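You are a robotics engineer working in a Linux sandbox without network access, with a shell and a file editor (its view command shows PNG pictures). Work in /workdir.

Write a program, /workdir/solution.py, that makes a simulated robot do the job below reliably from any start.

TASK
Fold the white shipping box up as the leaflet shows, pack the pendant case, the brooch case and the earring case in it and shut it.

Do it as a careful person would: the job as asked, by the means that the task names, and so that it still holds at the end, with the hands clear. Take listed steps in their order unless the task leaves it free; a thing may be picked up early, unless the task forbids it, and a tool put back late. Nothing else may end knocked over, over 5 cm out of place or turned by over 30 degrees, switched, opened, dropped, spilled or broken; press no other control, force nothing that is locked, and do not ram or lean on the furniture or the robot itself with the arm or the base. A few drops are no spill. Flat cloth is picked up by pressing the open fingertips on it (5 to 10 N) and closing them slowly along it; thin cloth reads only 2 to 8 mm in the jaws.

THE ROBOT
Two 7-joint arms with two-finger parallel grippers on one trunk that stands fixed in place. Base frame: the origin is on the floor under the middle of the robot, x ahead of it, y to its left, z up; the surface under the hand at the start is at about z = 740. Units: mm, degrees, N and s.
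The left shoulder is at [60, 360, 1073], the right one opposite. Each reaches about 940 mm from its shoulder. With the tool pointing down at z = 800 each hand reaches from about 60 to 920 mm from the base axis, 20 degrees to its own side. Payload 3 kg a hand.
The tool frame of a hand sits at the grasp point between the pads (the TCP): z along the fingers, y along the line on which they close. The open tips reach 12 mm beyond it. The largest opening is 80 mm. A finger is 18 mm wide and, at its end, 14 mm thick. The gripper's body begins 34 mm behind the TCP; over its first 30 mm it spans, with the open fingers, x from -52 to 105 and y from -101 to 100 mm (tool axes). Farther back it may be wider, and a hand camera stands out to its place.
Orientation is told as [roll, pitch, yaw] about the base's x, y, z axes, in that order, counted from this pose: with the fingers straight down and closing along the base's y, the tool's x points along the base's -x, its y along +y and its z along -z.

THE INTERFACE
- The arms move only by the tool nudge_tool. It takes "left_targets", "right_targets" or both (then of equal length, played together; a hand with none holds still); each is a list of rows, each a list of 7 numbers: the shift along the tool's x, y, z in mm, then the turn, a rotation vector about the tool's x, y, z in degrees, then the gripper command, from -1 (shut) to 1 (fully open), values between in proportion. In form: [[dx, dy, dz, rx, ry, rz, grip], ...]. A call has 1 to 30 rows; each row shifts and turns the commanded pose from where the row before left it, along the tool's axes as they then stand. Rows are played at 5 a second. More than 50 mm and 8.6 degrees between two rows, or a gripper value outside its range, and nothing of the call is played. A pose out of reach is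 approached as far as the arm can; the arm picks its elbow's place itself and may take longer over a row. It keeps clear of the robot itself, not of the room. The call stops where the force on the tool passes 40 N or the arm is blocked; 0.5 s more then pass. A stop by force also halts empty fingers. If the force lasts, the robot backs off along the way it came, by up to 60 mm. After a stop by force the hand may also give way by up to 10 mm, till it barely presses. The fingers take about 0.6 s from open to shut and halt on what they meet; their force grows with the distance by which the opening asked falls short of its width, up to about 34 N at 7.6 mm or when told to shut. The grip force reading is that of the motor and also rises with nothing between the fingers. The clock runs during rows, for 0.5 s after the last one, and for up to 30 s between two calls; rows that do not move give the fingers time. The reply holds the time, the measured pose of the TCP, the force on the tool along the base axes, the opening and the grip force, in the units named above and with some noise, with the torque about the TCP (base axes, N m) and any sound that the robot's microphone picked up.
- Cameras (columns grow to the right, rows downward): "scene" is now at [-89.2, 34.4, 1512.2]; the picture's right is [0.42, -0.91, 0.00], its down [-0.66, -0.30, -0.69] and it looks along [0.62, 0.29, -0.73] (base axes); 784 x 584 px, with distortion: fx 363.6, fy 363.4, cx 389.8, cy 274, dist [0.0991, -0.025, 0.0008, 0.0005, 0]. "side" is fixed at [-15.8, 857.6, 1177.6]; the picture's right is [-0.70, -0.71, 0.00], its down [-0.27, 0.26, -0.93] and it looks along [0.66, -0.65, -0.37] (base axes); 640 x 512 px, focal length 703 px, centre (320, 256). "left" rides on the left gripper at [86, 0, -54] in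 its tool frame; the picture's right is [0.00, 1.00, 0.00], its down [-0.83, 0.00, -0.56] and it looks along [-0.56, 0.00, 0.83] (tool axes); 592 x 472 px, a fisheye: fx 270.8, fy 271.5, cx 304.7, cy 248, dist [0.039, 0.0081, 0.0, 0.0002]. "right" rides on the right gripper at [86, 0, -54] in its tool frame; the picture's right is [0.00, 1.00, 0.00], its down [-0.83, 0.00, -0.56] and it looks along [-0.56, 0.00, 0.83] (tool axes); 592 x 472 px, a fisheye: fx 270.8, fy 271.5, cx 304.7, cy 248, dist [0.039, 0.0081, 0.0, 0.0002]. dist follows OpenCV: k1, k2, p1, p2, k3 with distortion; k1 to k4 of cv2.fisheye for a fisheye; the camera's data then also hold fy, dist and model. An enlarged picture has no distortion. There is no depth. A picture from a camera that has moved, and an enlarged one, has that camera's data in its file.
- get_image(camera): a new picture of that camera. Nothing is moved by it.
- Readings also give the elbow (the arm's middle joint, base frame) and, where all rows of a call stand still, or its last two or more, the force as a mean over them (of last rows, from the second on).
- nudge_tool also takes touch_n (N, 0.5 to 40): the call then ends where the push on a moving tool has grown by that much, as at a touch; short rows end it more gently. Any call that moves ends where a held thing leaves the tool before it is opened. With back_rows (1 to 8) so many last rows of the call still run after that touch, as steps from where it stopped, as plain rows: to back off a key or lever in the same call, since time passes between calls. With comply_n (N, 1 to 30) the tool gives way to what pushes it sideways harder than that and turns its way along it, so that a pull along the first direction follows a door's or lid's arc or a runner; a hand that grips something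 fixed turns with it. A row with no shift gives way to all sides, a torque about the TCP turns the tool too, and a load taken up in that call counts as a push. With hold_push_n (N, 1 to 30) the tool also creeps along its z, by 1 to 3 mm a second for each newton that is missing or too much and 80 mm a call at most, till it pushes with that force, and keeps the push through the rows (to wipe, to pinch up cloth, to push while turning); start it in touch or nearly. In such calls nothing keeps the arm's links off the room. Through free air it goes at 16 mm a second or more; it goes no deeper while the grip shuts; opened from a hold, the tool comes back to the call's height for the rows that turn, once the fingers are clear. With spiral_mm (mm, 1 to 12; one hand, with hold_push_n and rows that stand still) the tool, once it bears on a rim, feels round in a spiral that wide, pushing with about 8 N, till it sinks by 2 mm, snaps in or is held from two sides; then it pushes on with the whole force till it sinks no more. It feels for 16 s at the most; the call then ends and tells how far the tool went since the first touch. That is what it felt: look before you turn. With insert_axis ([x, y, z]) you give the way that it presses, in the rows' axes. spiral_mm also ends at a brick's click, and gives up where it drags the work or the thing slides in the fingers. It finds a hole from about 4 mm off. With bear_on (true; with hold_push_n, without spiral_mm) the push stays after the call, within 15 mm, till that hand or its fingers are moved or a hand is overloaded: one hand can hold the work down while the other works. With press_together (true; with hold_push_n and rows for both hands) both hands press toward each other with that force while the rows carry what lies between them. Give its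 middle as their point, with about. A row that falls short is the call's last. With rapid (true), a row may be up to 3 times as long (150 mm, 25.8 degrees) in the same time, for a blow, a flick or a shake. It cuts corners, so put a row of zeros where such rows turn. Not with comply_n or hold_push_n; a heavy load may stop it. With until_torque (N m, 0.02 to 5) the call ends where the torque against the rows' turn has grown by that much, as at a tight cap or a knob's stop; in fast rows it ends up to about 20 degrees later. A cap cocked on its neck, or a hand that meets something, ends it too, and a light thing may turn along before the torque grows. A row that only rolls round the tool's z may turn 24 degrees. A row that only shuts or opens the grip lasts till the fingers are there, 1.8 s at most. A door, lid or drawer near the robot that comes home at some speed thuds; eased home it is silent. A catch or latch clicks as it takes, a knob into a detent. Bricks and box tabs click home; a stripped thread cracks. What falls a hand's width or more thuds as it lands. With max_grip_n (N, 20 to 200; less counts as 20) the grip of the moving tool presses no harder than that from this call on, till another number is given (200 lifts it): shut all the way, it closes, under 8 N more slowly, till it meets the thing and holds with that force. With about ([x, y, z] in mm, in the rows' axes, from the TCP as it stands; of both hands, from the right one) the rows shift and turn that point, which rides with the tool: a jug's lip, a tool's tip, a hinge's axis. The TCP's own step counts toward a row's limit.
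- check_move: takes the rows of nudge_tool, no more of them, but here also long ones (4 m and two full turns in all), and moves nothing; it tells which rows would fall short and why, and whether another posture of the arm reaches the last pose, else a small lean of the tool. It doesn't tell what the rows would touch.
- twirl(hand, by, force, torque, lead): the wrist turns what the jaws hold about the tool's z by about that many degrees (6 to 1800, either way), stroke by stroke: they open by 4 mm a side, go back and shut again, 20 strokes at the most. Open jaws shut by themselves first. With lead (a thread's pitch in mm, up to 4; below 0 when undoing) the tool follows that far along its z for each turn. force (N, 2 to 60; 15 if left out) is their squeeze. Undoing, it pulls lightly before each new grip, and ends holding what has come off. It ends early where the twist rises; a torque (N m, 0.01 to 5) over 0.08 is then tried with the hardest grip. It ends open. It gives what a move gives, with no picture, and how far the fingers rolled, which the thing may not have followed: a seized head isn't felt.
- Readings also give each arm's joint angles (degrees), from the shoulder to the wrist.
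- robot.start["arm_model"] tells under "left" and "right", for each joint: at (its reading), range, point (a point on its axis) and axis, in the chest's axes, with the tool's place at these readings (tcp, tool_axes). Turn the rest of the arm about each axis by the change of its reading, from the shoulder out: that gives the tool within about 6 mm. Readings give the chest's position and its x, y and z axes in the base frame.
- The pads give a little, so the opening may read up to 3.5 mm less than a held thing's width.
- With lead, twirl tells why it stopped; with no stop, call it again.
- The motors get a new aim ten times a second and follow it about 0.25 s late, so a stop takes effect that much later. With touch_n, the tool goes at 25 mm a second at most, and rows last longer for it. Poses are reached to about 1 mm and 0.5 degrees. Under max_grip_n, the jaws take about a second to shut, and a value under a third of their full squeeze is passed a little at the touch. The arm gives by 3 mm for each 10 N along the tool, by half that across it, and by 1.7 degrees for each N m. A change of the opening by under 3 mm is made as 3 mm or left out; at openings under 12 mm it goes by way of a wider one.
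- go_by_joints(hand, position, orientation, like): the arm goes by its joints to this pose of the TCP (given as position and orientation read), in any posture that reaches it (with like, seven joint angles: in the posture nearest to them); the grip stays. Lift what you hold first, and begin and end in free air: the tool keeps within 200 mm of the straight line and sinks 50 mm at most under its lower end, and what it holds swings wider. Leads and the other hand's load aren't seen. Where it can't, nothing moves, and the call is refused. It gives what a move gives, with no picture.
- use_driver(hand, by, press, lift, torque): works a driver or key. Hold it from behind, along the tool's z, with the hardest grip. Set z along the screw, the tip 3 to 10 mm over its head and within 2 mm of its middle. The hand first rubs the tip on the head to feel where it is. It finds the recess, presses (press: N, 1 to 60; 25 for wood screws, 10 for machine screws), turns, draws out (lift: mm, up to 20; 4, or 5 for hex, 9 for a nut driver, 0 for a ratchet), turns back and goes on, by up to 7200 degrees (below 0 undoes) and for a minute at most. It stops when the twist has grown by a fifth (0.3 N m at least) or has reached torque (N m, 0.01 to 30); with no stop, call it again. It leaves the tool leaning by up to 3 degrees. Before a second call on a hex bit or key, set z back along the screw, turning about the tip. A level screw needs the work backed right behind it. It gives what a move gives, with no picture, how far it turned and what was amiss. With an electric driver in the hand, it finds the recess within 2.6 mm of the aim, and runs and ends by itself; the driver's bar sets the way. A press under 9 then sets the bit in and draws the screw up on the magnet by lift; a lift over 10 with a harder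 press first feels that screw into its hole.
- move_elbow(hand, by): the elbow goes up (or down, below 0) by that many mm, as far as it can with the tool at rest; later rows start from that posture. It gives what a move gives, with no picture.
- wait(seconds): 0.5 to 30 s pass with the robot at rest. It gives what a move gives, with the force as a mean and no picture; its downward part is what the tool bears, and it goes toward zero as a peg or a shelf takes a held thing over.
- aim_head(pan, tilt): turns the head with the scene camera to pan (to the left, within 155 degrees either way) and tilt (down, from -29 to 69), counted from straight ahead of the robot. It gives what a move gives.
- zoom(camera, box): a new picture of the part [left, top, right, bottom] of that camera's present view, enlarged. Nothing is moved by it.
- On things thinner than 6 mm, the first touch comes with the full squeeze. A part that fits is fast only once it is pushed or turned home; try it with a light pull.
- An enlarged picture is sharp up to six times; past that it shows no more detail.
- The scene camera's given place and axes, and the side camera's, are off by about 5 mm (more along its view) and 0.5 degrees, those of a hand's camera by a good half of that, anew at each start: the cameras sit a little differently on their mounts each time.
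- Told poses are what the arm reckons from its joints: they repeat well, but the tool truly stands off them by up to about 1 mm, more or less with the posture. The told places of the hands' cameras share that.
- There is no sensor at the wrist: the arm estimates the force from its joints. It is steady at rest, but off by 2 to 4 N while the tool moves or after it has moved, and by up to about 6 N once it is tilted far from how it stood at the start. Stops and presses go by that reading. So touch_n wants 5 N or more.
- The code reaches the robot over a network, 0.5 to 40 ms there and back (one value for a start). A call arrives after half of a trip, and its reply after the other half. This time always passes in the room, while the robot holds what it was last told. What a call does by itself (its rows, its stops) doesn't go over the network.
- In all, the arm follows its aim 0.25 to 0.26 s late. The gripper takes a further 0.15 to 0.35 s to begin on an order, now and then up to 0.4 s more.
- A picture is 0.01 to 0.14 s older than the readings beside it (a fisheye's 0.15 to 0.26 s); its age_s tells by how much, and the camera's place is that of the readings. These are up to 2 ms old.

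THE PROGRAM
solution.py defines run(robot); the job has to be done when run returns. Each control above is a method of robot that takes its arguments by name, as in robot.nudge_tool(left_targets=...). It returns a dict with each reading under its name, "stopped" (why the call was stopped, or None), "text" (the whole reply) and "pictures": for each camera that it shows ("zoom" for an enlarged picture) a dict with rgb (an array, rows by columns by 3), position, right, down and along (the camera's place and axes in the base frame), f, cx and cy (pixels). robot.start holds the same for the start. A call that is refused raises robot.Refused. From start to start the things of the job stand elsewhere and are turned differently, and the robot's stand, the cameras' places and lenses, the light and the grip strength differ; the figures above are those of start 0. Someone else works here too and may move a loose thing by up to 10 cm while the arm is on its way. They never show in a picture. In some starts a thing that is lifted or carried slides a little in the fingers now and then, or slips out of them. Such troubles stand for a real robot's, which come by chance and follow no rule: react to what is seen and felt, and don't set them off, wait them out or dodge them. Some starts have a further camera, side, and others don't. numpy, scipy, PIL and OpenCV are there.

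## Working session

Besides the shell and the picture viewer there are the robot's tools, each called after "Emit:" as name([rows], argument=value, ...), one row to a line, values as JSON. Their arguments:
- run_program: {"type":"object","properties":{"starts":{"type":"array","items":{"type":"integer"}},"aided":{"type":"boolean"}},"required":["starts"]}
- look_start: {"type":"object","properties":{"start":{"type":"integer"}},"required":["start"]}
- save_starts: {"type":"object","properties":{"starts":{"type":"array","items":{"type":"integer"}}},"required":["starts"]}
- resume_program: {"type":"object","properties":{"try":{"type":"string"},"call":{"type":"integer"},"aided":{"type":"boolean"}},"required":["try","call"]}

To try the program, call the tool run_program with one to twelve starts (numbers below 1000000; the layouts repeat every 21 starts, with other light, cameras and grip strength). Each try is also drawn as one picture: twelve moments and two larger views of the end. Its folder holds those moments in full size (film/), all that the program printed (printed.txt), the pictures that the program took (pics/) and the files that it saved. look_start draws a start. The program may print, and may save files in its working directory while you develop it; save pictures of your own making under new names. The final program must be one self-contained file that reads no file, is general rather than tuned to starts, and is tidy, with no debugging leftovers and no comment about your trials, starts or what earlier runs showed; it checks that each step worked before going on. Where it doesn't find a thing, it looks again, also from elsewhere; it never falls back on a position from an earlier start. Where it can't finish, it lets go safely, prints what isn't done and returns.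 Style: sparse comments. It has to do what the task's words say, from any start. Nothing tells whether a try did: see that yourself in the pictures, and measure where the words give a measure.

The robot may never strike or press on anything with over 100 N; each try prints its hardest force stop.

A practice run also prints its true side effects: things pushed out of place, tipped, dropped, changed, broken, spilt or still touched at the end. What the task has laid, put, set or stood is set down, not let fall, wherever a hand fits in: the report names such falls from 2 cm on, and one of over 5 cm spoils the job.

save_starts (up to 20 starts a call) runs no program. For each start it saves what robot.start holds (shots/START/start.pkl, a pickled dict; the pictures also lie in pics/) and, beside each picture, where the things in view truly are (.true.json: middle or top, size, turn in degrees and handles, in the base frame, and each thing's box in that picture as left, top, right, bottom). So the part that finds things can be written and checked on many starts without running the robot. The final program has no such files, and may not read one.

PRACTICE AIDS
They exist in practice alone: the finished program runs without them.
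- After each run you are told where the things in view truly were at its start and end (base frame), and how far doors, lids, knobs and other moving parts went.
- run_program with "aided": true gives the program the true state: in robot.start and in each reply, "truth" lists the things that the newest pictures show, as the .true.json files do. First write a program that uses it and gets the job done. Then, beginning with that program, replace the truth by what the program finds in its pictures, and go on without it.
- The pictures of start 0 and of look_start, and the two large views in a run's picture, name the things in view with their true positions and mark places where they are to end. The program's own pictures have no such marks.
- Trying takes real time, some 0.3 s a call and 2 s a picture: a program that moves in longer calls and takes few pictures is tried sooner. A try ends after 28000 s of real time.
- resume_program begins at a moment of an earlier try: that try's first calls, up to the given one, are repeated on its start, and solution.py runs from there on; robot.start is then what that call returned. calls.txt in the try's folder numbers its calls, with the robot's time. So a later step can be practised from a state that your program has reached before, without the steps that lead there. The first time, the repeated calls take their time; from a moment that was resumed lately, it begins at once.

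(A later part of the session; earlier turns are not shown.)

```bash
cd /workdir; cat src/a_geo.py src/b_arms.py
```

```text
"""Folds the shipping box, packs the three cases and shuts the lid.

Places on the box are (u, v, z) in mm from the middle of its base: v toward the front wall,
u away from the robot. A hand's attitude is a yaw, then a lean about u (positive: hand toward -v).
"""
import re
from collections import namedtuple
from functools import partial

import cv2
import numpy as np
from scipy.optimize import least_squares
from scipy.spatial.transform import Rotation

HANDS = ('left', 'right')
TIP = 12.0          # fingertips beyond the TCP
FINGER = 13.5       # thickness of a fingertip
STIFFNESS = 2.7     # N for each mm that the arm gives
CARD = 1.5          # half the card's thickness
TABLE = 740.0


class Trouble(Exception):
    """A move or a step went wrong and may be tried again."""


class Unfinished(Exception):
    """The job cannot go on."""


def vec(*a):
    return np.array(a, float)


def sin(deg):
    return np.sin(np.radians(deg))


def cos(deg):
    return np.cos(np.radians(deg))


def unit(a):
    return a / (np.linalg.norm(a, axis=-1, keepdims=True) + 1e-12)


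def turn(rotvec):
    return Rotation.from_rotvec(rotvec, degrees=True).as_matrix()


def turn_of(R):
    return Rotation.from_matrix(R).as_rotvec(degrees=True)


def wrap(deg, period=360):
    return (deg + period / 2) % period - period / 2


UP = vec(0, 0, 1)
DOWNWARD = np.diag([-1.0, 1.0, -1.0])


def attitude(yaw, lean=0):
    return turn([lean, 0, 0]) @ turn([0, 0, yaw]) @ DOWNWARD


Pose = namedtuple('Pose', 'p R width', defaults=(None, None))


class Arms:
    """Absolute poses in the base frame on top of the robot's relative rows."""

    def __init__(self, robot):
        self.robot = robot
        self.reply = robot.start
        self.aim = {h: self.pose(h) for h in HANDS}
        self.readings = dict.fromkeys(HANDS, 0)
        self.pressing = {}

    def pose(self, hand):
        R = Rotation.from_euler('xyz', self.reply[hand + '_orientation'], degrees=True).as_matrix()
        width = float(np.clip(self.reply[hand + '_grip_width'], 0, 80))
        return Pose(vec(*self.reply[hand + '_position']), R @ DOWNWARD, width)

    def force(self, hand):
        return vec(*self.reply[hand + '_contact_force'])

    def wait(self, seconds):
        self.reply = self.robot.wait(seconds=seconds)

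    def tuck_elbow(self, hand):
        outward = self.reply[hand + '_elbow'][1] * (1 if hand == 'left' else -1)
        if outward > 375:
            try:
                self.reply = self.robot.move_elbow(hand=hand, by=120)
            except self.robot.Refused:
                pass

    def _rows(self, paths, step, angle):
        """The rows through each hand's poses, and the pose after each row."""
        rows, poses = {h: [] for h in paths}, {h: [] for h in paths}
        now = {h: self.aim[h] for h in paths}
        for goals in zip(*paths.values()):
            goal = {h: Pose(*(a if b is None else b for a, b in zip(now[h], g))) for h, g in zip(paths, goals)}
            swing = {h: turn_of(now[h].R.T @ goal[h].R) for h in paths}
            length = max(max(np.linalg.norm(goal[h].p - now[h].p) / step, np.linalg.norm(swing[h]) / angle)
                         for h in paths)
            n = max(1, int(np.ceil(length - 1e-6)))
            for h in paths:
                first = now[h]
                for part in np.arange(1, n + 1) / n:
                    p, R, _ = now[h]
                    shift = np.round(R.T @ (first.p + (goal[h].p - first.p) * part - p), 1)
                    twist = np.round(turn_of(R.T @ first.R @ turn(swing[h] * part)), 1)
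                    width = first.width + (goal[h].width - first.width) * part
                    now[h] = Pose(p + R @ shift, R @ turn(twist), width)
                    rows[h].append([float(x) for x in (*shift, *twist, np.clip(width / 40 - 1, -1, 1))])
                    poses[h].append(now[h])
        return rows, poses

    def _trim(self, hand):
        """In free air the reading tells where the aim stands."""
        self.readings[hand] += 1
        gain = max(1 / self.readings[hand], 0.35)
        aim, real = self.aim[hand], self.pose(hand)
        self.aim[hand] = Pose(aim.p + gain * (real.p - aim.p), aim.R @ turn(gain * turn_of(aim.R.T @ real.R)), aim.width)

    def _take_stop(self):
        """A stop sets both aims to the measured poses, so a holding hand has to press anew."""
        for hand in HANDS:
            self.aim[hand] = self.pose(hand)._replace(width=self.aim[hand].width)
            self.readings[hand] = 0
        for hand, pose in list(self.pressing.items()):
            self.play({hand: [pose]}, step=2.5)
            self.pressing[hand] = pose

    def play(self, paths, step=30, angle=6, settle=0, free=False, carrying=False, resumes=6, **options):
        """Moves through poses (None keeps a value). Tells whether a touch that was asked for ended the move."""
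        for hand in paths:
            self.pressing.pop(hand, None)
        rows, poses = self._rows(paths, step, angle)
        for h in paths:
            rows[h] += [[0.0] * 6 + rows[h][-1][6:]] * settle
            poses[h] += poses[h][-1:] * settle
        count = len(rows[h])
        for first in range(0, count, 30):
            self.reply = self.robot.nudge_tool(**{h + '_targets': rows[h][first:first + 30] for h in paths}, **options)
            why = self.reply['stopped']
            row = re.search(r'row (\d+)', why or '')
            last = min(first + (int(row.group(1)) if row else 1 if why else 30), count) - 1
            for h in paths:
                self.aim[h] = poses[h][last]
            if why:
                self._take_stop()
                # card that passes between shut fingers is reported as a lost grip
                if 'left the tool' in why and resumes and not carrying:
                    rest = {h: poses[h][last:] for h in paths}
                    return self.play(rest, min(step * 1.1, 48), min(angle * 1.1, 8.3), 0, free, False, resumes - 1, **options)
                if 'touch_n' in options and 'touch' in why:
                    return True
                raise Trouble(why)
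            if 'out of reach' in self.reply['text']:
                self._take_stop()
                raise Trouble('a pose is out of reach')
        if free:
            for hand in paths:
                self._trim(hand)
        return False
```

```bash
cd /workdir; cat src/d_job.py
```

```text
WORK = vec(500, 40)
CLEAR = {'left': vec(450, 400, 1000), 'right': vec(450, -250, 1000)}
YAW_MIDDLE = {'left': -65, 'right': 65}
HOLD = 26


def lowest(R, width):
    """How far the lowest corner of the fingertips lies under the TCP."""
    return max(-(R @ vec(x, y, TIP))[2] for x in (-8, 8) for y in (-width / 2 - 15, width / 2 + 15))


def by_point(p, R, point, width):
    """The pose that brings a point of the tool to p."""
    return Pose(vec(*p) - R @ vec(*point), R, width)


class Bench(Arms):
    """Moves and looks in the frame of the box."""

    def __init__(self, robot):
        super().__init__(robot)
        self.box = Box(*WORK, TABLE, 0)
        self.mounts = {hand: np.zeros(6) for hand in HANDS}
        self.calibrated = False

    def together(self, paths, **options):
        def in_base(p=None, R=None, width=None):
            return Pose(None if p is None else self.box.to_base(p), None if R is None else self.box.axes @ R, width)
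        return self.play({h: [in_base(*pose) for pose in poses] for h, poses in paths.items()}, **options)

    def move(self, hand, *poses, **options):
        return self.together({hand: poses}, **options)

    def at(self, hand):
        return self.box.to_box(self.aim[hand].p)

    def give(self, hand):
        """How far the hand is pushed off its aim."""
        return self.box.axes.T @ (self.pose(hand).p - self.aim[hand].p)

    def grip(self, hand, width, **options):
        self.move(hand, Pose(None, None, width), settle=3, **options)

    def rise(self, hand, z=130):
        p = self.at(hand)
        if p[2] < z - 3:
            self.move(hand, Pose((p[0], p[1], z)), free=True)

    def over(self, hand, p, yaw, lean=0, width=None, z=130):
        """Up, across and round to above p, the way that keeps the wrist in its range."""
        self.rise(hand, min(z, 130))
        self.tuck_elbow(hand)
        R = self.box.axes.T @ self.aim[hand].R
        now = np.degrees(np.arctan2(-R[0, 1] - R[1, 0], R[1, 1] - R[0, 0]))
        now = YAW_MIDDLE[hand] + wrap(now - YAW_MIDDLE[hand])
        goal = vec(p[0], p[1], z)
        if abs(now - yaw) > 100:
            self.move(hand, Pose((self.at(hand) + goal) / 2, attitude((now + yaw) / 2)), step=45, angle=8)
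            self.tuck_elbow(hand)
        self.move(hand, Pose(goal, attitude(yaw, lean), width), step=45, angle=8, free=True)
        self.tuck_elbow(hand)

    def park(self, hand):
        self.over(hand, self.box.to_box(CLEAR[hand]), 0, width=80, z=240)

    def bear_down(self, hand, pose, push):
        """Lowers a hand to a pose in which it touches, and leaves it pressing there."""
        self.move(hand, pose._replace(p=pose.p + 6 * UP), settle=1, free=True)
        self.move(hand, Pose(pose.p - push / STIFFNESS * UP), step=2.5, settle=1)
        short = push / STIFFNESS - self.give(hand)[2]
        if short > 6:
            raise Trouble('the holding hand met nothing')
        if short > 1.5:
            self.move(hand, Pose(self.at(hand) - short * UP), step=2.5, settle=1)
        self.pressing[hand] = self.aim[hand]

    def hold(self, hand, u, v, lean, width=80, push=HOLD):
        """Holds a flat panel down, with the fingers side by side along u."""
        R = attitude(90, lean)
        self.over(hand, (u, v), 90, lean, width)
        self.bear_down(hand, Pose(vec(u, v, 2 * CARD + lowest(R, width)), R, width), push)

    def view(self, camera):
        self.shot = self.robot.get_image(camera=camera)
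        return View(self.shot['pictures'][camera], camera, {h: self.pose(h) for h in HANDS}, self.mounts.get(camera, np.zeros(6)))

    def views(self):
        self.wait(0.5)
        return [self.view(h) for h in HANDS]

    def spread_hands(self, yaw=0, apart=150, z=190):
        self.together({h: [Pose(vec(-10, k * apart, z), attitude(-k * yaw))] for h, k in zip(HANDS, (1, -1))},
                      step=45, angle=8, free=True)

    def look_poses(self, yaw=0, apart=150):
        self.spread_hands(yaw, apart)
        return self.views()

    def observe(self, *unknown, parts=NAMES, views=None):
        """Updates the box from the hands' cameras; these creases may stand at any angle. Gives their angles."""
        views = views or self.views()
        box = search_creases(views, self.box, unknown)
        loose = [n for n in parts if n in unknown or abs(box.angles.get(n, 0)) > 3]
        box = refine(views, box, loose, parts, (6, 4, 3, 2.5))
        found, shown = support(views, box, parts)
        if found < 0.4 * shown or found < 40:
            raise Trouble('the box is not where it was')
        self.box = box
        return [box.angles[name] for name in unknown]

    def overview(self):
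        """Fixes the box from above with both hands, where its place is known only roughly."""
        views = self.look_poses()
        shifts = [vec(x, y, 0, 0) for x in (-16, 0, 16) for y in (-16, 0, 16)]
        fits = [refine(views, self.box.but(shift=s), reaches=(12, 8, 5)) for s in shifts]
        self.box = max(fits, key=lambda box: merit(views, box, reach=4))
        if not self.calibrated:
            self.box = refine(views, self.box, mounts=self.mounts, reaches=(6, 4, 3))
        self.observe(views=views)

    def expect(self, angles):
        self.box = self.box.but(angles)

    def find_box(self):
        """Looks for the box from the head, then fixes it from above."""
        for hand in HANDS:
            self.park(hand)
        for pan, tilt in ((15, 45), (0, 50), (30, 40)):
            self.robot.aim_head(pan=pan, tilt=tilt)
            scene = self.view('scene')
            box = refine([scene], search_box(scene, self.box, WORK + (70, 0)))
            found, shown = support([scene], box)
            if found > 0.4 * shown > 25:
                self.box = box
                return self.overview()
        raise Trouble('the box is not in sight')

    def calibrate(self):
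        """Views from three sides tell the blank's place and how the cameras sit on the hands."""
        views = self.look_poses() + self.look_poses(90, 190) + self.look_poses(180, 160)
        self.box = refine(views, self.box, mounts=self.mounts, reaches=(10, 7, 5, 3, 2.5, 2))
        self.spread_hands(90, 190)
        found, shown = support(views, self.box)
        if found < 0.7 * shown:
            raise Trouble('the views of the blank disagree')
        self.calibrated = True

    def off_work_place(self, most):
        return np.linalg.norm(self.box.place[:2] - WORK) > most or abs(self.box.place[3]) > most / 2.5

    def drag(self):
        """Slides the blank under light fingertips toward the place where both hands reach all round it."""
        spots = {'left': vec(0, 95, 2 * CARD + TIP), 'right': vec(0, -185, 2 * CARD + TIP)}
        way = vec(*(WORK - self.box.place[:2]), 0, -self.box.place[3])
        goal = self.box.but(shift=way + np.clip(0.3 * way, -45, 45))
        self.together({h: [Pose(p + 8 * UP, attitude(0), 80)] for h, p in spots.items()}, settle=1, free=True)
        self.together({h: [Pose(p - 3.5 * UP)] for h, p in spots.items()}, step=2, settle=2)
        level = np.mean([self.give(h)[2] for h in HANDS]) - 3.5
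        self.play({h: [Pose(goal.to_base(p + (level - 3.5) * UP), goal.axes @ attitude(0))] for h, p in spots.items()},
                  step=10, angle=2, settle=2)
        z = np.mean([self.pose(h).p[2] for h in HANDS]) - 2 * CARD - TIP + 0.3
        self.play({h: [Pose(self.aim[h].p + 20 * UP)] for h in HANDS}, step=5)
        self.box = Box(*WORK, z, 0, self.box.angles)
        self.overview()


class Edge:
    """A flap that lies flat, worked by the back of an upright shut finger."""

    def __init__(self, name, along, length, yaw):
        self.name, self.length, self.yaw = name, length, yaw
        self.out = vec(*PANELS[name].out, 0)
        self.hinge = self.out * (self.out[:2] @ PANELS[name].hinge) + along * (1 - np.abs(self.out)) * (1, 1, 0)

    def finger(self, r, z):
        """The pose with the finger's back r beyond the crease and its tip at height z."""
        return Pose(self.hinge + self.out * (r + FINGER) + UP * (z + TIP))

    def pushing(self, angle):
        """Up to upright the finger's back bears on the flap's edge, from there on its tip on the flap's face."""
        r = self.length - 7.5
        if angle > 90:
            return self.finger(r * cos(angle) + CARD * sin(angle), CARD + r * sin(angle) - CARD * cos(angle))
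        rub = np.interp(angle, (40, 70), (2.5, 0))
        return self.finger(self.length * cos(angle) + CARD * sin(angle) - rub, np.clip(self.length * sin(angle) - 9, 2, r + CARD))


class Folder(Bench):
    """The steps of the leaflet. A crease keeps about 0.6 of the angle at which it has been held."""

    def start_flap(self, hand, edge, top=48, dwell=2):
        """Breaks a crease: the fingertip feels for the cut edge, presses on it and takes it up by friction."""
        length = edge.length
        self.over(hand, edge.finger(length + 8, 0).p, edge.yaw, width=0)
        self.move(hand, edge.finger(length + 6, 7), settle=1, free=True)
        self.move(hand, edge.finger(length + 6, 0.2), step=1.5)
        for r in np.arange(length, length - 9, -2):
            self.move(hand, edge.finger(r, 0.2), step=1.5, settle=1)
            give = self.give(hand) @ edge.out
            if give > 1.6:
                break
        else:
            raise Trouble(f'the edge of the {edge.name} was not felt')
        slip = r + give - length
        self.move(hand, *[edge.finger(slip + (length - 3.6) * cos(t), 0.2 + (length - 2) * sin(t))
                          for t in np.arange(0, top + 1, 4)], step=5, settle=2)
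        self.wait(dwell)
        self.move(hand, edge.finger(length + 6, length * sin(top)), edge.finger(length + 6, 7), step=8, free=True)

    def bend(self, hand, edge, now, top, dwell=8, force=0):
        """Pushes a started flap from the angle now on to top, and further till it resists with that force."""
        length, now = edge.length, min(now, 88)
        start = edge.finger(length + 6, max(7, length * sin(now) - 9))
        if np.linalg.norm(self.at(hand) - start.p) > 8:
            self.over(hand, start.p, edge.yaw, width=0)
            self.move(hand, start, settle=1, free=True)
        self.move(hand, *[edge.pushing(t) for t in (*np.arange(now - 3, top, 5), top)], step=5, settle=1)
        while force and self.give(hand)[2] * STIFFNESS < force and top < 172:
            top += 4
            self.move(hand, edge.pushing(top), step=1.5, settle=2)
        self.wait(dwell)
        self.move(hand, *[edge.pushing(t) for t in np.arange(top, 90, -12)], edge.finger(length + 6, length - 5), step=10)
        self.rise(hand, 110)

    def raise_sides(self):
        for k, side in ((-1, 'near side'), (1, 'far side')):
            if self.box.angles[side] > 30:
                continue
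            self.over('right', (k * 60, -150), 90, width=0)
            self.hold('left', -k * 12, 25, -42)
            edge = Edge(side, -25, 47.5, 90)
            self.observe()
            self.start_flap('right', edge)
            self.bend('right', edge, 22, 88, 5)
            self.rise('left', 60)
            if self.observe(side)[0] < 30:
                raise Trouble(f'the {side} did not come up')

    def crease_sides(self):
        self.over('right', (100, -100), 90, width=0)
        self.hold('left', 0, 150, -35)
        self.observe()
        for side in ('far side', 'near side'):
            for force in (16, 21):
                if self.box.angles[side] < 82:
                    self.bend('right', Edge(side, 0, 47.5, 90), self.box.angles[side], 142, force=force)
                    self.expect(dict(zip(family(side), (91, -22, -22))))
                    self.observe(*family(side))
            if self.box.angles[side] < 76:
                raise Trouble(f'the {side} does not stay up')

    def fold_ear(self, hand, k, m, top=141):
        """Turns in the ear of side k (-1 near, 1 far) at end m (-1 back, 1 front) with a finger's narrow side."""
        yaw = 0 if k < 0 else -180 * m

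        def pushing(t, gap=0):
            along, across = vec(-k * sin(t), m * cos(t), 0), vec(k * cos(t), m * sin(t), 0)
            axis = vec(k * 97.5, m * 68, TIP + np.interp(t, (90, 140), (14, 11)))
            return Pose(axis + 47 * along + (10.5 + gap) * across, attitude(yaw + k * m * max(t, 0)), 0)

        name = f"{'near' if k < 0 else 'far'} {'back' if m < 0 else 'front'} ear"
        start = min(self.box.angles[name] - 12, 45)
        self.over(hand, pushing(start, 12).p, yaw + k * m * max(start, 0), width=0)
        self.move(hand, pushing(start, 12), settle=1, free=True)
        self.move(hand, pushing(start, 4), *[pushing(t) for t in np.arange(start, top + 1, 5.5)], step=7, settle=1)
        self.wait(8)
        self.move(hand, *[pushing(t) for t in np.linspace(top, 65, 10)[1:]], step=12, angle=8.4)
        self.rise(hand)
        self.expect({name: 83})
        return self.observe(name)[0]

    def fold_ears(self, hand, m):
        end = 'back' if m < 0 else 'front'
        for k, side in ((-1, 'near'), (1, 'far')):
            name = f'{side} {end} ear'
            self.observe(name)
            for top in (141, 152):
                if self.box.angles[name] < 72:
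                    self.fold_ear(hand, k, m, top)
            if self.box.angles[name] < 62:
                raise Trouble(f'the {name} does not stay in')

    def fold_back_ears(self):
        if 'left' not in self.pressing:
            self.over('right', (0, -150), 90, width=0)
            self.hold('left', 0, 150, -35)
        self.fold_ears('right', -1)

    def fold_front_ears(self):
        self.over('right', (0, -200), 90, z=150)
        self.over('left', (-60, 190), 0, z=150)
        self.hold('right', 0, -160, 20)
        self.fold_ears('left', 1)

    def raise_front(self):
        """Lifts the wall's free end, gets a slanted finger under it and stands the wall up."""
        if self.box.angles['front'] > 35:
            return
        self.over('left', (0, 200), 0, width=0)
        self.hold('right', 0, -48, 0, 50, 28)
        self.observe()
        if self.box.angles['rim'] + self.box.angles['inner'] < 15:
            self.start_flap('left', Edge('rim', 0, 52.7, 0), 62, 5)
            self.rise('left', 90)
            self.expect({'rim': 23, 'inner': 4})
            if self.observe('rim')[0] + self.box.angles['inner'] < 15:
                raise Trouble('the front wall was not started')
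        R = attitude(90, -45)

        def under(v, z):
            return by_point((0, v, z), R, (9, 0, TIP), 0)

        def lifting(t):
            r = np.interp(t, (25, 65), (86, 61))
            return under(72 + r * cos(t), CARD + r * sin(t))

        self.over('left', under(178, 0).p, 90, -45, 0, z=100)
        self.move('left', under(178, 14), settle=1, free=True)
        self.move('left', under(161, 14), *[lifting(t) for t in np.arange(12, 101, 4)], step=6, settle=1)
        self.wait(8)
        self.move('left', *[lifting(t) for t in (90, 75, 60)], under(135, 55), under(160, 80), step=12)
        self.over('left', (0, 170), 0, z=150)
        self.expect({'front': 52, 'rim': 26})
        if self.observe('front')[0] < 35:
            raise Trouble('the front wall did not come up')

    def square_sides(self):
        """Sides that lean out hold the ears too high for the wall's top to pass over them."""
        self.over('left', (-100, 150), -90, width=0, z=150)
        self.hold('right', 0, -160, 20)
        self.observe()
        for side in ('near side', 'far side'):
            self.bend('left', Edge(side, -15, 47.5, -90), 82, 96, 3)
            self.expect({side: 89})

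    def roll_front(self):
        """Rolls the wall over the ears, then pinches the double wall till its tabs click into the base."""
        def corner(p, width, tilt=0, outer=False):
            return by_point(p, attitude(0, -tilt), (0, -width / 2 - FINGER * outer, TIP), width)

        def on_inner(wall, bend, r, share):
            def way(t):
                return vec(0, cos(t), sin(t))
            return (vec(0, 72, CARD) + 48 * way(wall) + 6 * way(wall + bend * share) + r * way(wall + bend)
                    + CARD * way(wall + bend - 90))

        def tucking(bend):
            p = vec(0, 65 - 38 * sin(bend) + CARD * cos(bend), 48 + 38 * cos(bend) + CARD * sin(bend))
            tilt = np.interp(bend, (105, 155), (15, -8))
            return corner(p, (75 - p[1]) / cos(tilt), tilt)

        if self.box.angles['front'] > 82:
            return
        self.square_sides()
        self.over('left', (0, 170), 0, width=60, z=150)
        self.hold('right', 0, -98, 20)
        self.observe()
        least = self.box.angles['rim'] + self.box.angles['inner'] + 12
        way = [corner(on_inner(a, max(b, least), 33, 0.9), 60, outer=True)
               for a, b in ((52, 45), (65, 45), (78, 46), (88, 50), (90, 60))]
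        way += [corner(on_inner(90, max(b, least), 38, 1), width, tilt, True) for b, width, tilt in ((66, 56, 4), (74, 50, 8), (82, 47, 12))]
        self.move('left', corner((0, 128, 95), 60, outer=True), corner((0, 128, 78), 60, outer=True), settle=1, free=True)
        self.move('left', *way, corner((0, 29, 50), 47, 15), step=5)
        self.move('left', *[tucking(b) for b in (100, 110, 120, 130, 140, 150, 156)], step=2.5, settle=2)
        self.grip('left', 0, max_grip_n=200)
        clicks = 0
        for v, tilt in ((64, 0), (66, 7), (67, 14), (68, 0), (67, -7), (68, 14), (69, 0)):
            if clicks < 2:
                self.move('left', by_point((0, v, 13), attitude(0, -tilt), (0, 0, TIP), 0), angle=2, settle=2)
                clicks += self.reply['text'].count('click')
        self.grip('left', 30)
        self.rise('left')
        self.expect({'front': 90, 'rim': 81, 'inner': 98})
        if self.observe('front')[0] < 82:
            raise Trouble('the front wall did not lock')

    def hold_lid(self):
        self.hold('left', 0, -142, -42, push=28)
        self.expect({'back': 0, 'lid': 0})
        self.observe(parts=family('back'))

    def grip_front(self):
        self.over('left', (0, 68.5), 0, width=34)
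        self.move('left', Pose(vec(0, 68.5, 36)), settle=1, free=True)
        self.move('left', Pose(None, None, 0), settle=5, max_grip_n=20)
        self.move('left', Pose(vec(0, 68.5, 33)), step=1, settle=1)
        self.pressing['left'] = self.aim['left']

    def swing_back(self, entry, r, dwell):
        """Gets a slanted finger under the lid's end and stands the back wall up with it."""
        R = attitude(-90, 45)

        def under(v, z):
            return by_point((0, v, z), R, (9, 0, TIP), 0)

        def lifting(t):
            return under(-72 - r * cos(t), CARD + r * sin(t))

        self.over('right', under(entry, 0).p, -90, 45, 0, z=110)
        self.move('right', under(entry, 14.5), settle=1, free=True)
        self.move('right', under(-77 - r, 14.5), lifting(7), lifting(12), step=6)
        self.move('right', *[lifting(t) for t in np.arange(15, 99, 3)], step=12)
        self.wait(dwell)
        self.move('right', *[lifting(t) for t in np.arange(95, 34, -5)], under(-285, 130), step=15)

    def raise_back(self):
        """The flap is started first, so that a finger gets under the lid."""
        if self.box.angles['flap'] < 25:
            self.over('right', (-60, -304), 0, width=0)
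            self.hold_lid()
            edge = Edge('flap', -58, 39, 0)
            self.start_flap('right', edge)
            self.bend('right', edge, 20, 70, 3)
            if self.observe('flap', parts=family('back'))[0] < 25:
                raise Trouble('the flap did not come up')
        self.grip_front()
        self.swing_back(-302, 198, 0.5)
        self.expect({'back': 36})
        raised = self.observe('back')[0]
        self.lay_lid()
        self.grip('left', 34)
        self.rise('left')
        self.observe('back')
        if raised < 20:
            raise Trouble('the back wall did not come up')

    def lay_lid(self):
        """Lays the lid back on the table by a wing, where its creases can be worked."""
        def on_wing(t):
            return Pose(vec(-112, -72 - 125 * cos(t) + FINGER, 3 + 125 * sin(t) + TIP))

        self.rise('right', 220)
        self.over('right', on_wing(55).p, 0, width=0, z=220)
        self.move('right', on_wing(55), free=True)
        self.move('right', *[on_wing(t) for t in np.arange(50, 1, -4)], step=10)
        self.wait(2)
        self.rise('right')
        self.expect({'back': 9})

    def fold_tucks(self):
        """The wings have to lean in to pass the side walls; the flap has to spring out against the front wall."""
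        self.over('right', (-140, -250), 90, width=0)
        self.hold_lid()
        tucks = ((Edge('near wing', -205, 39.7, 90), 162, 91), (Edge('far wing', -205, 39.7, 90), 162, 91),
                 (Edge('flap', -58, 39, 0), 112, 57))
        for edge, top, least in tucks:
            for _ in range(3):
                now = self.box.angles[edge.name]
                if now >= least:
                    break
                if now < 12:
                    self.start_flap('right', edge)
                elif now > least - 15:
                    top = min(top + (least + 3 - now) / 0.6, 174)
                self.bend('right', edge, max(now, 20), top)
                self.observe(edge.name, parts=family('back'))
            if self.box.angles[edge.name] < least - 3:
                raise Trouble(f'the {edge.name} does not stay folded')
        self.over('right', (0, -300), 0)
        self.rise('left')
        self.over('left', (0, 100), 0, width=80)
        self.expect({'back': 10})
        self.observe('back')
```

```bash
cd /workdir; cat src/e_pack.py src/dev.py
```

```text
class Job(Folder):
    """Packing and shutting, and the order of all steps."""

    def __init__(self, robot):
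        super().__init__(robot)
        self.cases = {}
        self.packed = set()

    def slot(self, case):
        """The cases stand in a row that leaves room for the wings."""
        gap, before = 5, CASES[:CASES.index(case)]
        first = -(sum(c.width + gap for c in CASES) - gap) / 2
        return vec(first + sum(c.width + gap for c in before) + case.width / 2, -2, 2 * CARD + CASE_HEIGHT)

    def survey_cases(self, wanted):
        """Looks over the table from a few places till the wanted case is seen."""
        for spot in ((540, 400), (480, 130), (640, 520), (380, 400)):
            self.over('left', self.box.to_box(vec(*spot, 0)), 0, width=80, z=230)
            self.wait(0.5)
            view, z = self.view('left'), self.box.place[2] + CASE_HEIGHT + 4
            self.cases.pop(wanted, None)
            for case in CASES:
                border = case_outline(view, case, vec(spot[0] + 50, spot[1], z), 300)
                if border is not None and case not in self.packed:
                    self.cases[case] = fit_case([(view.origin, border)], case, z)
            if wanted in self.cases:
                return
        raise Trouble(f'the {wanted.name} is not in sight')

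    def sight(self, case, near, half=70):
        self.wait(0.5)
        view = self.view('left')
        border = case_outline(view, case, near, half)
        if border is None:
            raise Trouble(f'the {case.name} is not where it was')
        return view.origin, border

    def grip_yaw(self, case):
        """Of the two ways to grip a case, the one with more room for the fingers."""
        x, y, z, yaw = self.cases[case]
        obstacles = [square(*place, other.width)[:, :2] for other, place in self.cases.items() if other != case]
        for u, v, half in ((-97, 0, (2, 72)), (97, 0, (2, 72)), (0, 68.5, (97, 5)), (-70, -68, (28, 3)), (70, -68, (28, 3))):
            obstacles.append(np.array([self.box.to_base((u + i * half[0], v + j * half[1], 0))[:2] for i in (-1, 1) for j in (-1, 1)]))

        def room(way):
            fingers = vec(*[(a, k * (case.width / 2 + b), 0) for a in (-9, 0, 9) for b in (6, 13, 20) for k in (-1, 1)])
            fingers = (fingers @ turn([0, 0, way]).T)[:, :2] + (x, y)
            return min(10, *(outside(fingers, corners).min() for corners in obstacles)) - abs(way) / 100

        way = wrap(yaw, 90)
        return max((way, way - 90), key=room) - self.box.place[3]

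    def holds(self, case):
        return self.aim['left'].width < 1 and abs(self.pose('left').width - case.width) < 5

    def pick(self, case):
        if case not in self.cases:
            self.survey_cases(case)
        place, opening = self.cases[case], case.width + 14
        try:
            sightings = []
            for height in (130, 50):
                p, yaw = self.box.to_box(place[:3]), self.grip_yaw(case)
                self.over('left', p, yaw, width=opening, z=p[2] + 130) if not sightings else None
                self.move('left', Pose(p + height * UP, attitude(yaw)), free=True)
                sightings.append(self.sight(case, place[:3], 130 if height > 50 else 55))
                place = self.cases[case] = fit_case(sightings, case, place[2])
        except Trouble:
            self.cases.pop(case)
            raise
        p, yaw = self.box.to_box(place[:3]), self.grip_yaw(case)
        self.move('left', Pose(p + 25 * UP, attitude(yaw)), settle=1, free=True)
        if self.move('left', Pose(p), step=5, settle=1, touch_n=9):
            self.cases.pop(case)
            raise Trouble(f'a finger met the {case.name}')
        self.move('left', Pose(None, None, 0), settle=6, max_grip_n=20)
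        if not self.holds(case):
            self.grip('left', opening)
            self.cases.pop(case)
            raise Trouble(f'the {case.name} is not in the jaws')

    def carry(self, case):
        """Takes the case low to the box, lifts it just over the front wall and finds how it sits in the jaws."""
        slot, p, clear = self.slot(case), self.at('left'), 51 + CASE_HEIGHT + 7
        way = [Pose(vec(p[0], p[1], 54))]
        if p[1] > 125:
            way += [Pose(vec(slot[0], 125, 54), attitude(0)), Pose(vec(slot[0], 120, clear))]
        else:
            way += [Pose(vec(p[0], p[1], clear), attitude(0))]
        self.move('left', *way, Pose(vec(slot[0], slot[1], clear)), step=25, carrying=True, free=True)
        tcp = self.pose('left').p
        if not self.holds(case):
            raise Trouble(f'the {case.name} slipped out')
        place = fit_case([self.sight(case, tcp, 55)], case, tcp[2])
        return self.box.axes.T @ (place[:3] - tcp), wrap(place[3] - self.box.place[3], 90)

    def set_down(self, case, offset, twist):
        R = turn([0, 0, -twist])
        p = self.slot(case) - R @ offset
        self.move('left', Pose(vec(p[0], p[1], self.at('left')[2]), attitude(-twist)), settle=1, carrying=True, free=True)
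        touched = self.move('left', Pose(p + 4 * UP), step=5, carrying=True, touch_n=9)
        for _ in range(7):
            if touched or self.give('left')[2] > 0.9:
                break
            self.move('left', Pose(self.at('left') - 2 * UP), step=2, settle=1, carrying=True)
        self.grip('left', case.width + 12)
        self.rise('left', 100)

    def pack(self, case):
        self.park('right')
        if not self.holds(case):
            self.pick(case)
        self.cases.pop(case, None)
        self.set_down(case, *self.carry(case))
        goal = self.box.to_base(self.slot(case))
        place = self.cases[case] = fit_case([self.sight(case, goal)], case, goal[2])
        miss = self.box.to_box(place[:3]) - self.slot(case)
        if abs(miss[0]) > 4 or abs(miss[1]) > 12 or abs(wrap(place[3] - self.box.place[3], 90)) > 7:
            raise Trouble(f'the {case.name} does not lie in its place')
        self.packed.add(case)

    def hold_rim(self):
        R = attitude(-90, -45)
        pose = by_point((0, 70, 51), R, (8, 0, TIP), 80)
        self.over('left', pose.p, -90, -45, 80)
        self.bear_down('left', pose, 16)

    def shut(self):
        """The right hand brings the lid over and backs the box from behind while the left one tucks the flap in."""
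        def on_lid(z, t, r, lean, width):
            R = attitude(0, lean)
            along, outward = vec(0, -cos(t), sin(t)), vec(0, -sin(t), -cos(t))
            sunk = min(0, FINGER * R[:, 1] @ outward)
            return by_point(vec(-20, -72, z) + r * along + (CARD - sunk) * outward, R, (0, width / 2, TIP), width)

        def rising(t):
            return on_lid(CARD, t, np.interp(t, (50, 88), (172, 122.7)), 50, np.interp(t, (55, 88), (0, 80)))

        def falling(t, r=72.7):
            behind = np.degrees(np.arccos(np.clip((CARD - r * cos(t) - CARD * sin(t)) / 80, 0, 1)))
            return on_lid(49.5, t, r, min(behind, np.interp(t, (110, 159), (50, 30))), 80)

        def corner(v, z):
            return by_point((0, v, z), attitude(-90, -38), (-8, 0, TIP), 80)

        def on_flap(flap, gape, r):
            t = gape - flap
            return corner(-72 + 133 * cos(gape) + r * cos(t) - CARD * sin(t), 49.5 + 133 * sin(gape) + r * sin(t) + CARD * cos(t))

        self.over('right', (0, -290), 0, width=0, z=170)
        self.hold_rim()
        if self.box.angles['back'] < 35:
            self.observe()
            self.swing_back(-290, 162, 8)
            self.expect({'back': 52})
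        back = self.observe('back')[0]
        if back < 35:
            raise Trouble('the lid did not come up')
        start = min(back, 55) - 8
        self.over('right', (-20, -285), 0, 50, 0)
        self.move('right', rising(start), settle=1, free=True)
        self.move('right', *[rising(t) for t in np.arange(start, 89, 4)], step=10)
        self.move('right', *[falling(t) for t in range(95, 146, 5)], step=5, settle=1)
        self.move('left', Pose(self.at('left') + 10 * UP), step=5)
        self.move('left', corner(105, 85), step=10, free=True)
        self.move('right', *[falling(t) for t in (150, 155, 159.5)], step=5, settle=1)
        self.move('left', *[on_flap(f, 20.5, 30) for f in range(50, 106, 5)], step=4, settle=1)
        for gape, r in ((18.5, 29), (16.5, 25), (14, 19)):
            self.together({'left': [on_flap(103, gape, r)], 'right': [falling(180 - gape)]}, step=2, settle=1)
        self.move('left', corner(75, 66), corner(110, 90), step=5)
        self.move('right', *[falling(t) for t in (172, 178, 182)], step=2, settle=2)
        self.wait(3)
        self.move('right', Pose(self.at('right') + (0, -2, 4)), step=2)
        self.move('right', Pose(self.at('right') + (0, -20, 60)), step=5)
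        self.over('left', (0, 150), 0, width=80, z=150)
        self.over('right', (0, -150), 0, width=80, z=150)
        self.expect({'back': 90, 'lid': 90, 'flap': 90, 'near wing': 90, 'far wing': 90})
        if self.observe('lid')[0] + self.box.angles['back'] < 175:
            raise Trouble('the lid did not stay shut')

    def lay_out(self):
        self.find_box()
        for _ in range(4):
            self.drag()
            if not self.off_work_place(9):
                self.calibrate()
                return
        raise Trouble('the blank does not come to the work place')

    def steps(self):
        """Each step with the creases that it may leave at any angle."""
        sides = family('near side') + family('far side')
        return [('laying out the blank', self.lay_out, []),
                ('raising the sides', self.raise_sides, ['near side', 'far side']),
                ('creasing the sides', self.crease_sides, sides),
                ('folding in the back ears', self.fold_back_ears, ['near back ear', 'far back ear']),
                ('folding in the front ears', self.fold_front_ears, ['near front ear', 'far front ear']),
                ('raising the front wall', self.raise_front, ['front', 'rim']),
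                ('locking the front wall', self.roll_front, family('front')),
                ('raising the back wall', self.raise_back, ['back', 'flap']),
                ('folding the wings and the flap', self.fold_tucks, ['back', 'near wing', 'far wing', 'flap']),
                *[(f'packing the {case.name}', partial(self.pack, case), []) for case in CASES],
                ('shutting the lid', self.shut, ['back', 'lid'])]

    def back_off(self):
        """Takes the working hand out along its fingers, then the holding one straight up."""
        for hand in sorted(HANDS, key=lambda h: h in self.pressing):
            _, R, width = self.pose(hand)
            holding = hand in self.pressing
            if self.aim[hand].width < width - 3 and not any(self.holds(case) for case in CASES):
                self.grip(hand, min(width + 24, 80))
            if self.at(hand)[2] < 240:
                self.play({hand: [Pose(self.aim[hand].p + (14 * UP if holding else -40 * R[:, 2]))]}, step=5)
                self.rise(hand)

    def recover(self, creases):
        """Gets both hands clear and finds out how the box stands."""
        self.back_off()
        for hand, v in zip(HANDS, (190, -260)):
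            self.rise(hand, 250)
            self.over(hand, (-10, v), 0, z=250)
        try:
            self.observe(*creases)
        except Trouble:
            self.find_box()
            self.observe(*creases)

    def attempt(self, name, step, creases):
        for count in range(5):
            try:
                if count:
                    self.recover(creases)
                return step()
            except (Trouble, self.robot.Refused) as trouble:
                print(f'{name}: {trouble}')
        raise Unfinished(name)


# ---- development only ----
import time as _time
np.set_printoptions(precision=1, suppress=True, linewidth=200)
def _ab(n): return ''.join(w[0] for w in n.split()) if ' ' in n else n[:2]
_TRUE = {'front wall': 'front', 'wall top': 'rim', 'inner wall': 'inner', 'back wall': 'back', 'lid': 'lid', 'lid flap': 'flap'}
def _mine(n):
    n = n.replace('white shipping box', '').strip()
    return _TRUE.get(n) or n.replace('right', 'near').replace('left', 'far').replace('lid wing', 'wing')
class Spy:
    def __init__(s, robot): s._r = robot; s.start = robot.start; s.Refused = robot.Refused; s.n = 0; s.job = None
    def __getattr__(s, name):
        f = getattr(s._r, name)
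        def call(**k):
            r = f(**k); s.n += 1; j = s.job
            if 'left_position' in r:
                import inspect
                who = [x.function for x in inspect.stack(0) if x.function not in ('call', 'play', 'move', 'together', 'do', 'run', '<module>', '_run_code', '_run_module_as_main')][:2]
                txt = ' '.join(f"{h[0].upper() if h + '_targets' in k else h[0]}{j.box.to_box(vec(*r[h + '_position']))}F{vec(*r[h + '_contact_force']).round()}w{r[h + '_grip_width']:.0f}" for h in HANDS)
                rows = max([len(v) for kk, v in k.items() if kk.endswith('targets')] or [0])
                heard = [x for x in r['text'].split('\n') if 'heard' in x]
                open('log.txt', 'a').write(re.sub(r' +', ' ', f"{s.n} {r['t']:.1f} {who[0]}:{rows or name} {txt} {(r['stopped'] or '')[:75]} {' '.join(heard)}").replace('[ ', '[').replace('. ', ' ').replace('.]', ']') + '\n')
            return r
        return call
class Dev(Job):
    def __init__(s, robot):
        robot = Spy(robot); robot.job = s
        super().__init__(robot); s.truth = {}; s.shown = {}; s.loud = False; s.npic = 0; s.cheat = 'truth' in robot.start
    def view(s, camera):
        v = super().view(camera)
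        for t in s.shot.get('truth', []): s.truth[_mine(t['name'])] = t
        s.npic += 1
        return v
    def observe(s, *u, **k):
        s.truth = {} if not k.get('views') else s.truth
        before = s.box; views = k['views'] = k.get('views') or s.views()
        try:
            try: super().observe(*u, **k)
            except Trouble:
                print('  LOST')
                if not s.cheat: raise
        finally:
            import pickle
            pickle.dump(([(v.picture, v.camera, {h: tuple(p) for h, p in v.hands.items()}, s.mounts[v.camera]) for v in views], before.place, before.angles, u, k.get('parts', NAMES), s.truth), open(f'obs{s.npic:03d}.pkl', 'wb'))
            T = s.truth; b = T.get('')
            f, n = support(views, s.box, k.get('parts', NAMES))
            err = b and s.box.place[[0, 1, 3]] - vec(*b['centre'][:2], wrap(b['yaw'] + 180))
            ang = []
            for name, a in s.box.angles.items():
                t = T.get(name, {}).get('now')
                if name in u or (t is not None and abs(a - t) > 4.5 and abs(a - t - s.shown.get(name, 0)) > 3):
                    ang.append(f"{_ab(name)}={a:.0f}" + ('' if t is None else f"/{t:.0f}"))
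                if t is not None: s.shown[name] = a - t
            print(f"  {s.reply['t']:.0f} o{s.npic} {s.box.place[[0, 1, 3]]} e{err} {f:.0f}/{n}", *ang)
        if s.cheat:
            if b and max(abs(err)) > 3.5 and not b['tilt']: s.box.place[[0, 1, 3]] -= err; print('  CHEAT place')
            for name in s.box.angles:
                t = T.get(name, {}).get('now')
                if t is not None and abs(t - s.box.angles[name]) > 7 and name in k.get('parts', NAMES): s.box.angles[name] = t; s.shown[name] = 0
        return [s.box.angles[n] for n in u]
    def sight(s, case, near, half=70):
        s.wait(0.5); s.truth = {}
        view = s.view('left'); border = case_outline(view, case, near, half); t = s.truth.get(case.name)
        import pickle
        pickle.dump((view.picture, s.mounts['left'], case.name, near, half, t, tuple(s.pose('left'))), open(f'case{s.npic:03d}.pkl', 'wb'))
        if border is None: raise Trouble(f'the {case.name} is not where it was')
        x = fit_case([(view.origin, border)], case, near[2])
        print(f"  {s.reply['t']:.0f} c{s.npic} {case.name[:2]} {x} e{t and np.r_[x[:3] - t['centre'] - 10 * UP, wrap(x[3] - t['yaw'], 90)]} tilt{t and t['tilt']}")
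        return view.origin, border
    def state(s):
        return (s.box.place.round(2).tolist(), {k: round(float(v), 1) for k, v in s.box.angles.items()}, {k: v.round(2).tolist() for k, v in s.mounts.items()})
    def restore(s, st, press=()):
        s.box = Box(*st[0], st[1]); s.mounts = {k: vec(*v) for k, v in st[2].items()}; s.calibrated = True
        for h, p in press: s.aim[h] = s.pressing[h] = s.aim[h]._replace(p=vec(*p))
    def true(s, tag, *names, cams=('scene', 'left')):
        s.truth = {}
        for c in cams: s.view(c)
        print('  #', f"{s.reply['t']:.0f}", tag, *[f"{_ab(n)}={t['now']:.1f}" for n, t in sorted(s.truth.items()) if any(x in n for x in names) and 'now' in t])
    def do(s, first=0, last=99, retry=False):
        for i, (name, step, creases) in list(enumerate(s.steps()))[first:last + 1]:
            print(f"== {i} {name} t={s.reply['t']:.1f}")
            open('states.txt', 'a').write(f"{i} {s.robot.n} {s.reply['t']:.1f} {s.state()!r} {[(h, p.p.round(1).tolist()) for h, p in s.pressing.items()]}\n")
            try:
                if retry: s.attempt(name, step, creases)
                else: step()
            except (Trouble, Unfinished) as e:
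                print('TROUBLE', s.reply['t'], e); s.view('scene'); return
        open('states.txt', 'a').write(f"{i+1} {s.robot.n} {s.reply['t']:.1f} {s.state()!r} {[(h, p.p.round(1).tolist()) for h, p in s.pressing.items()]}\n")
```

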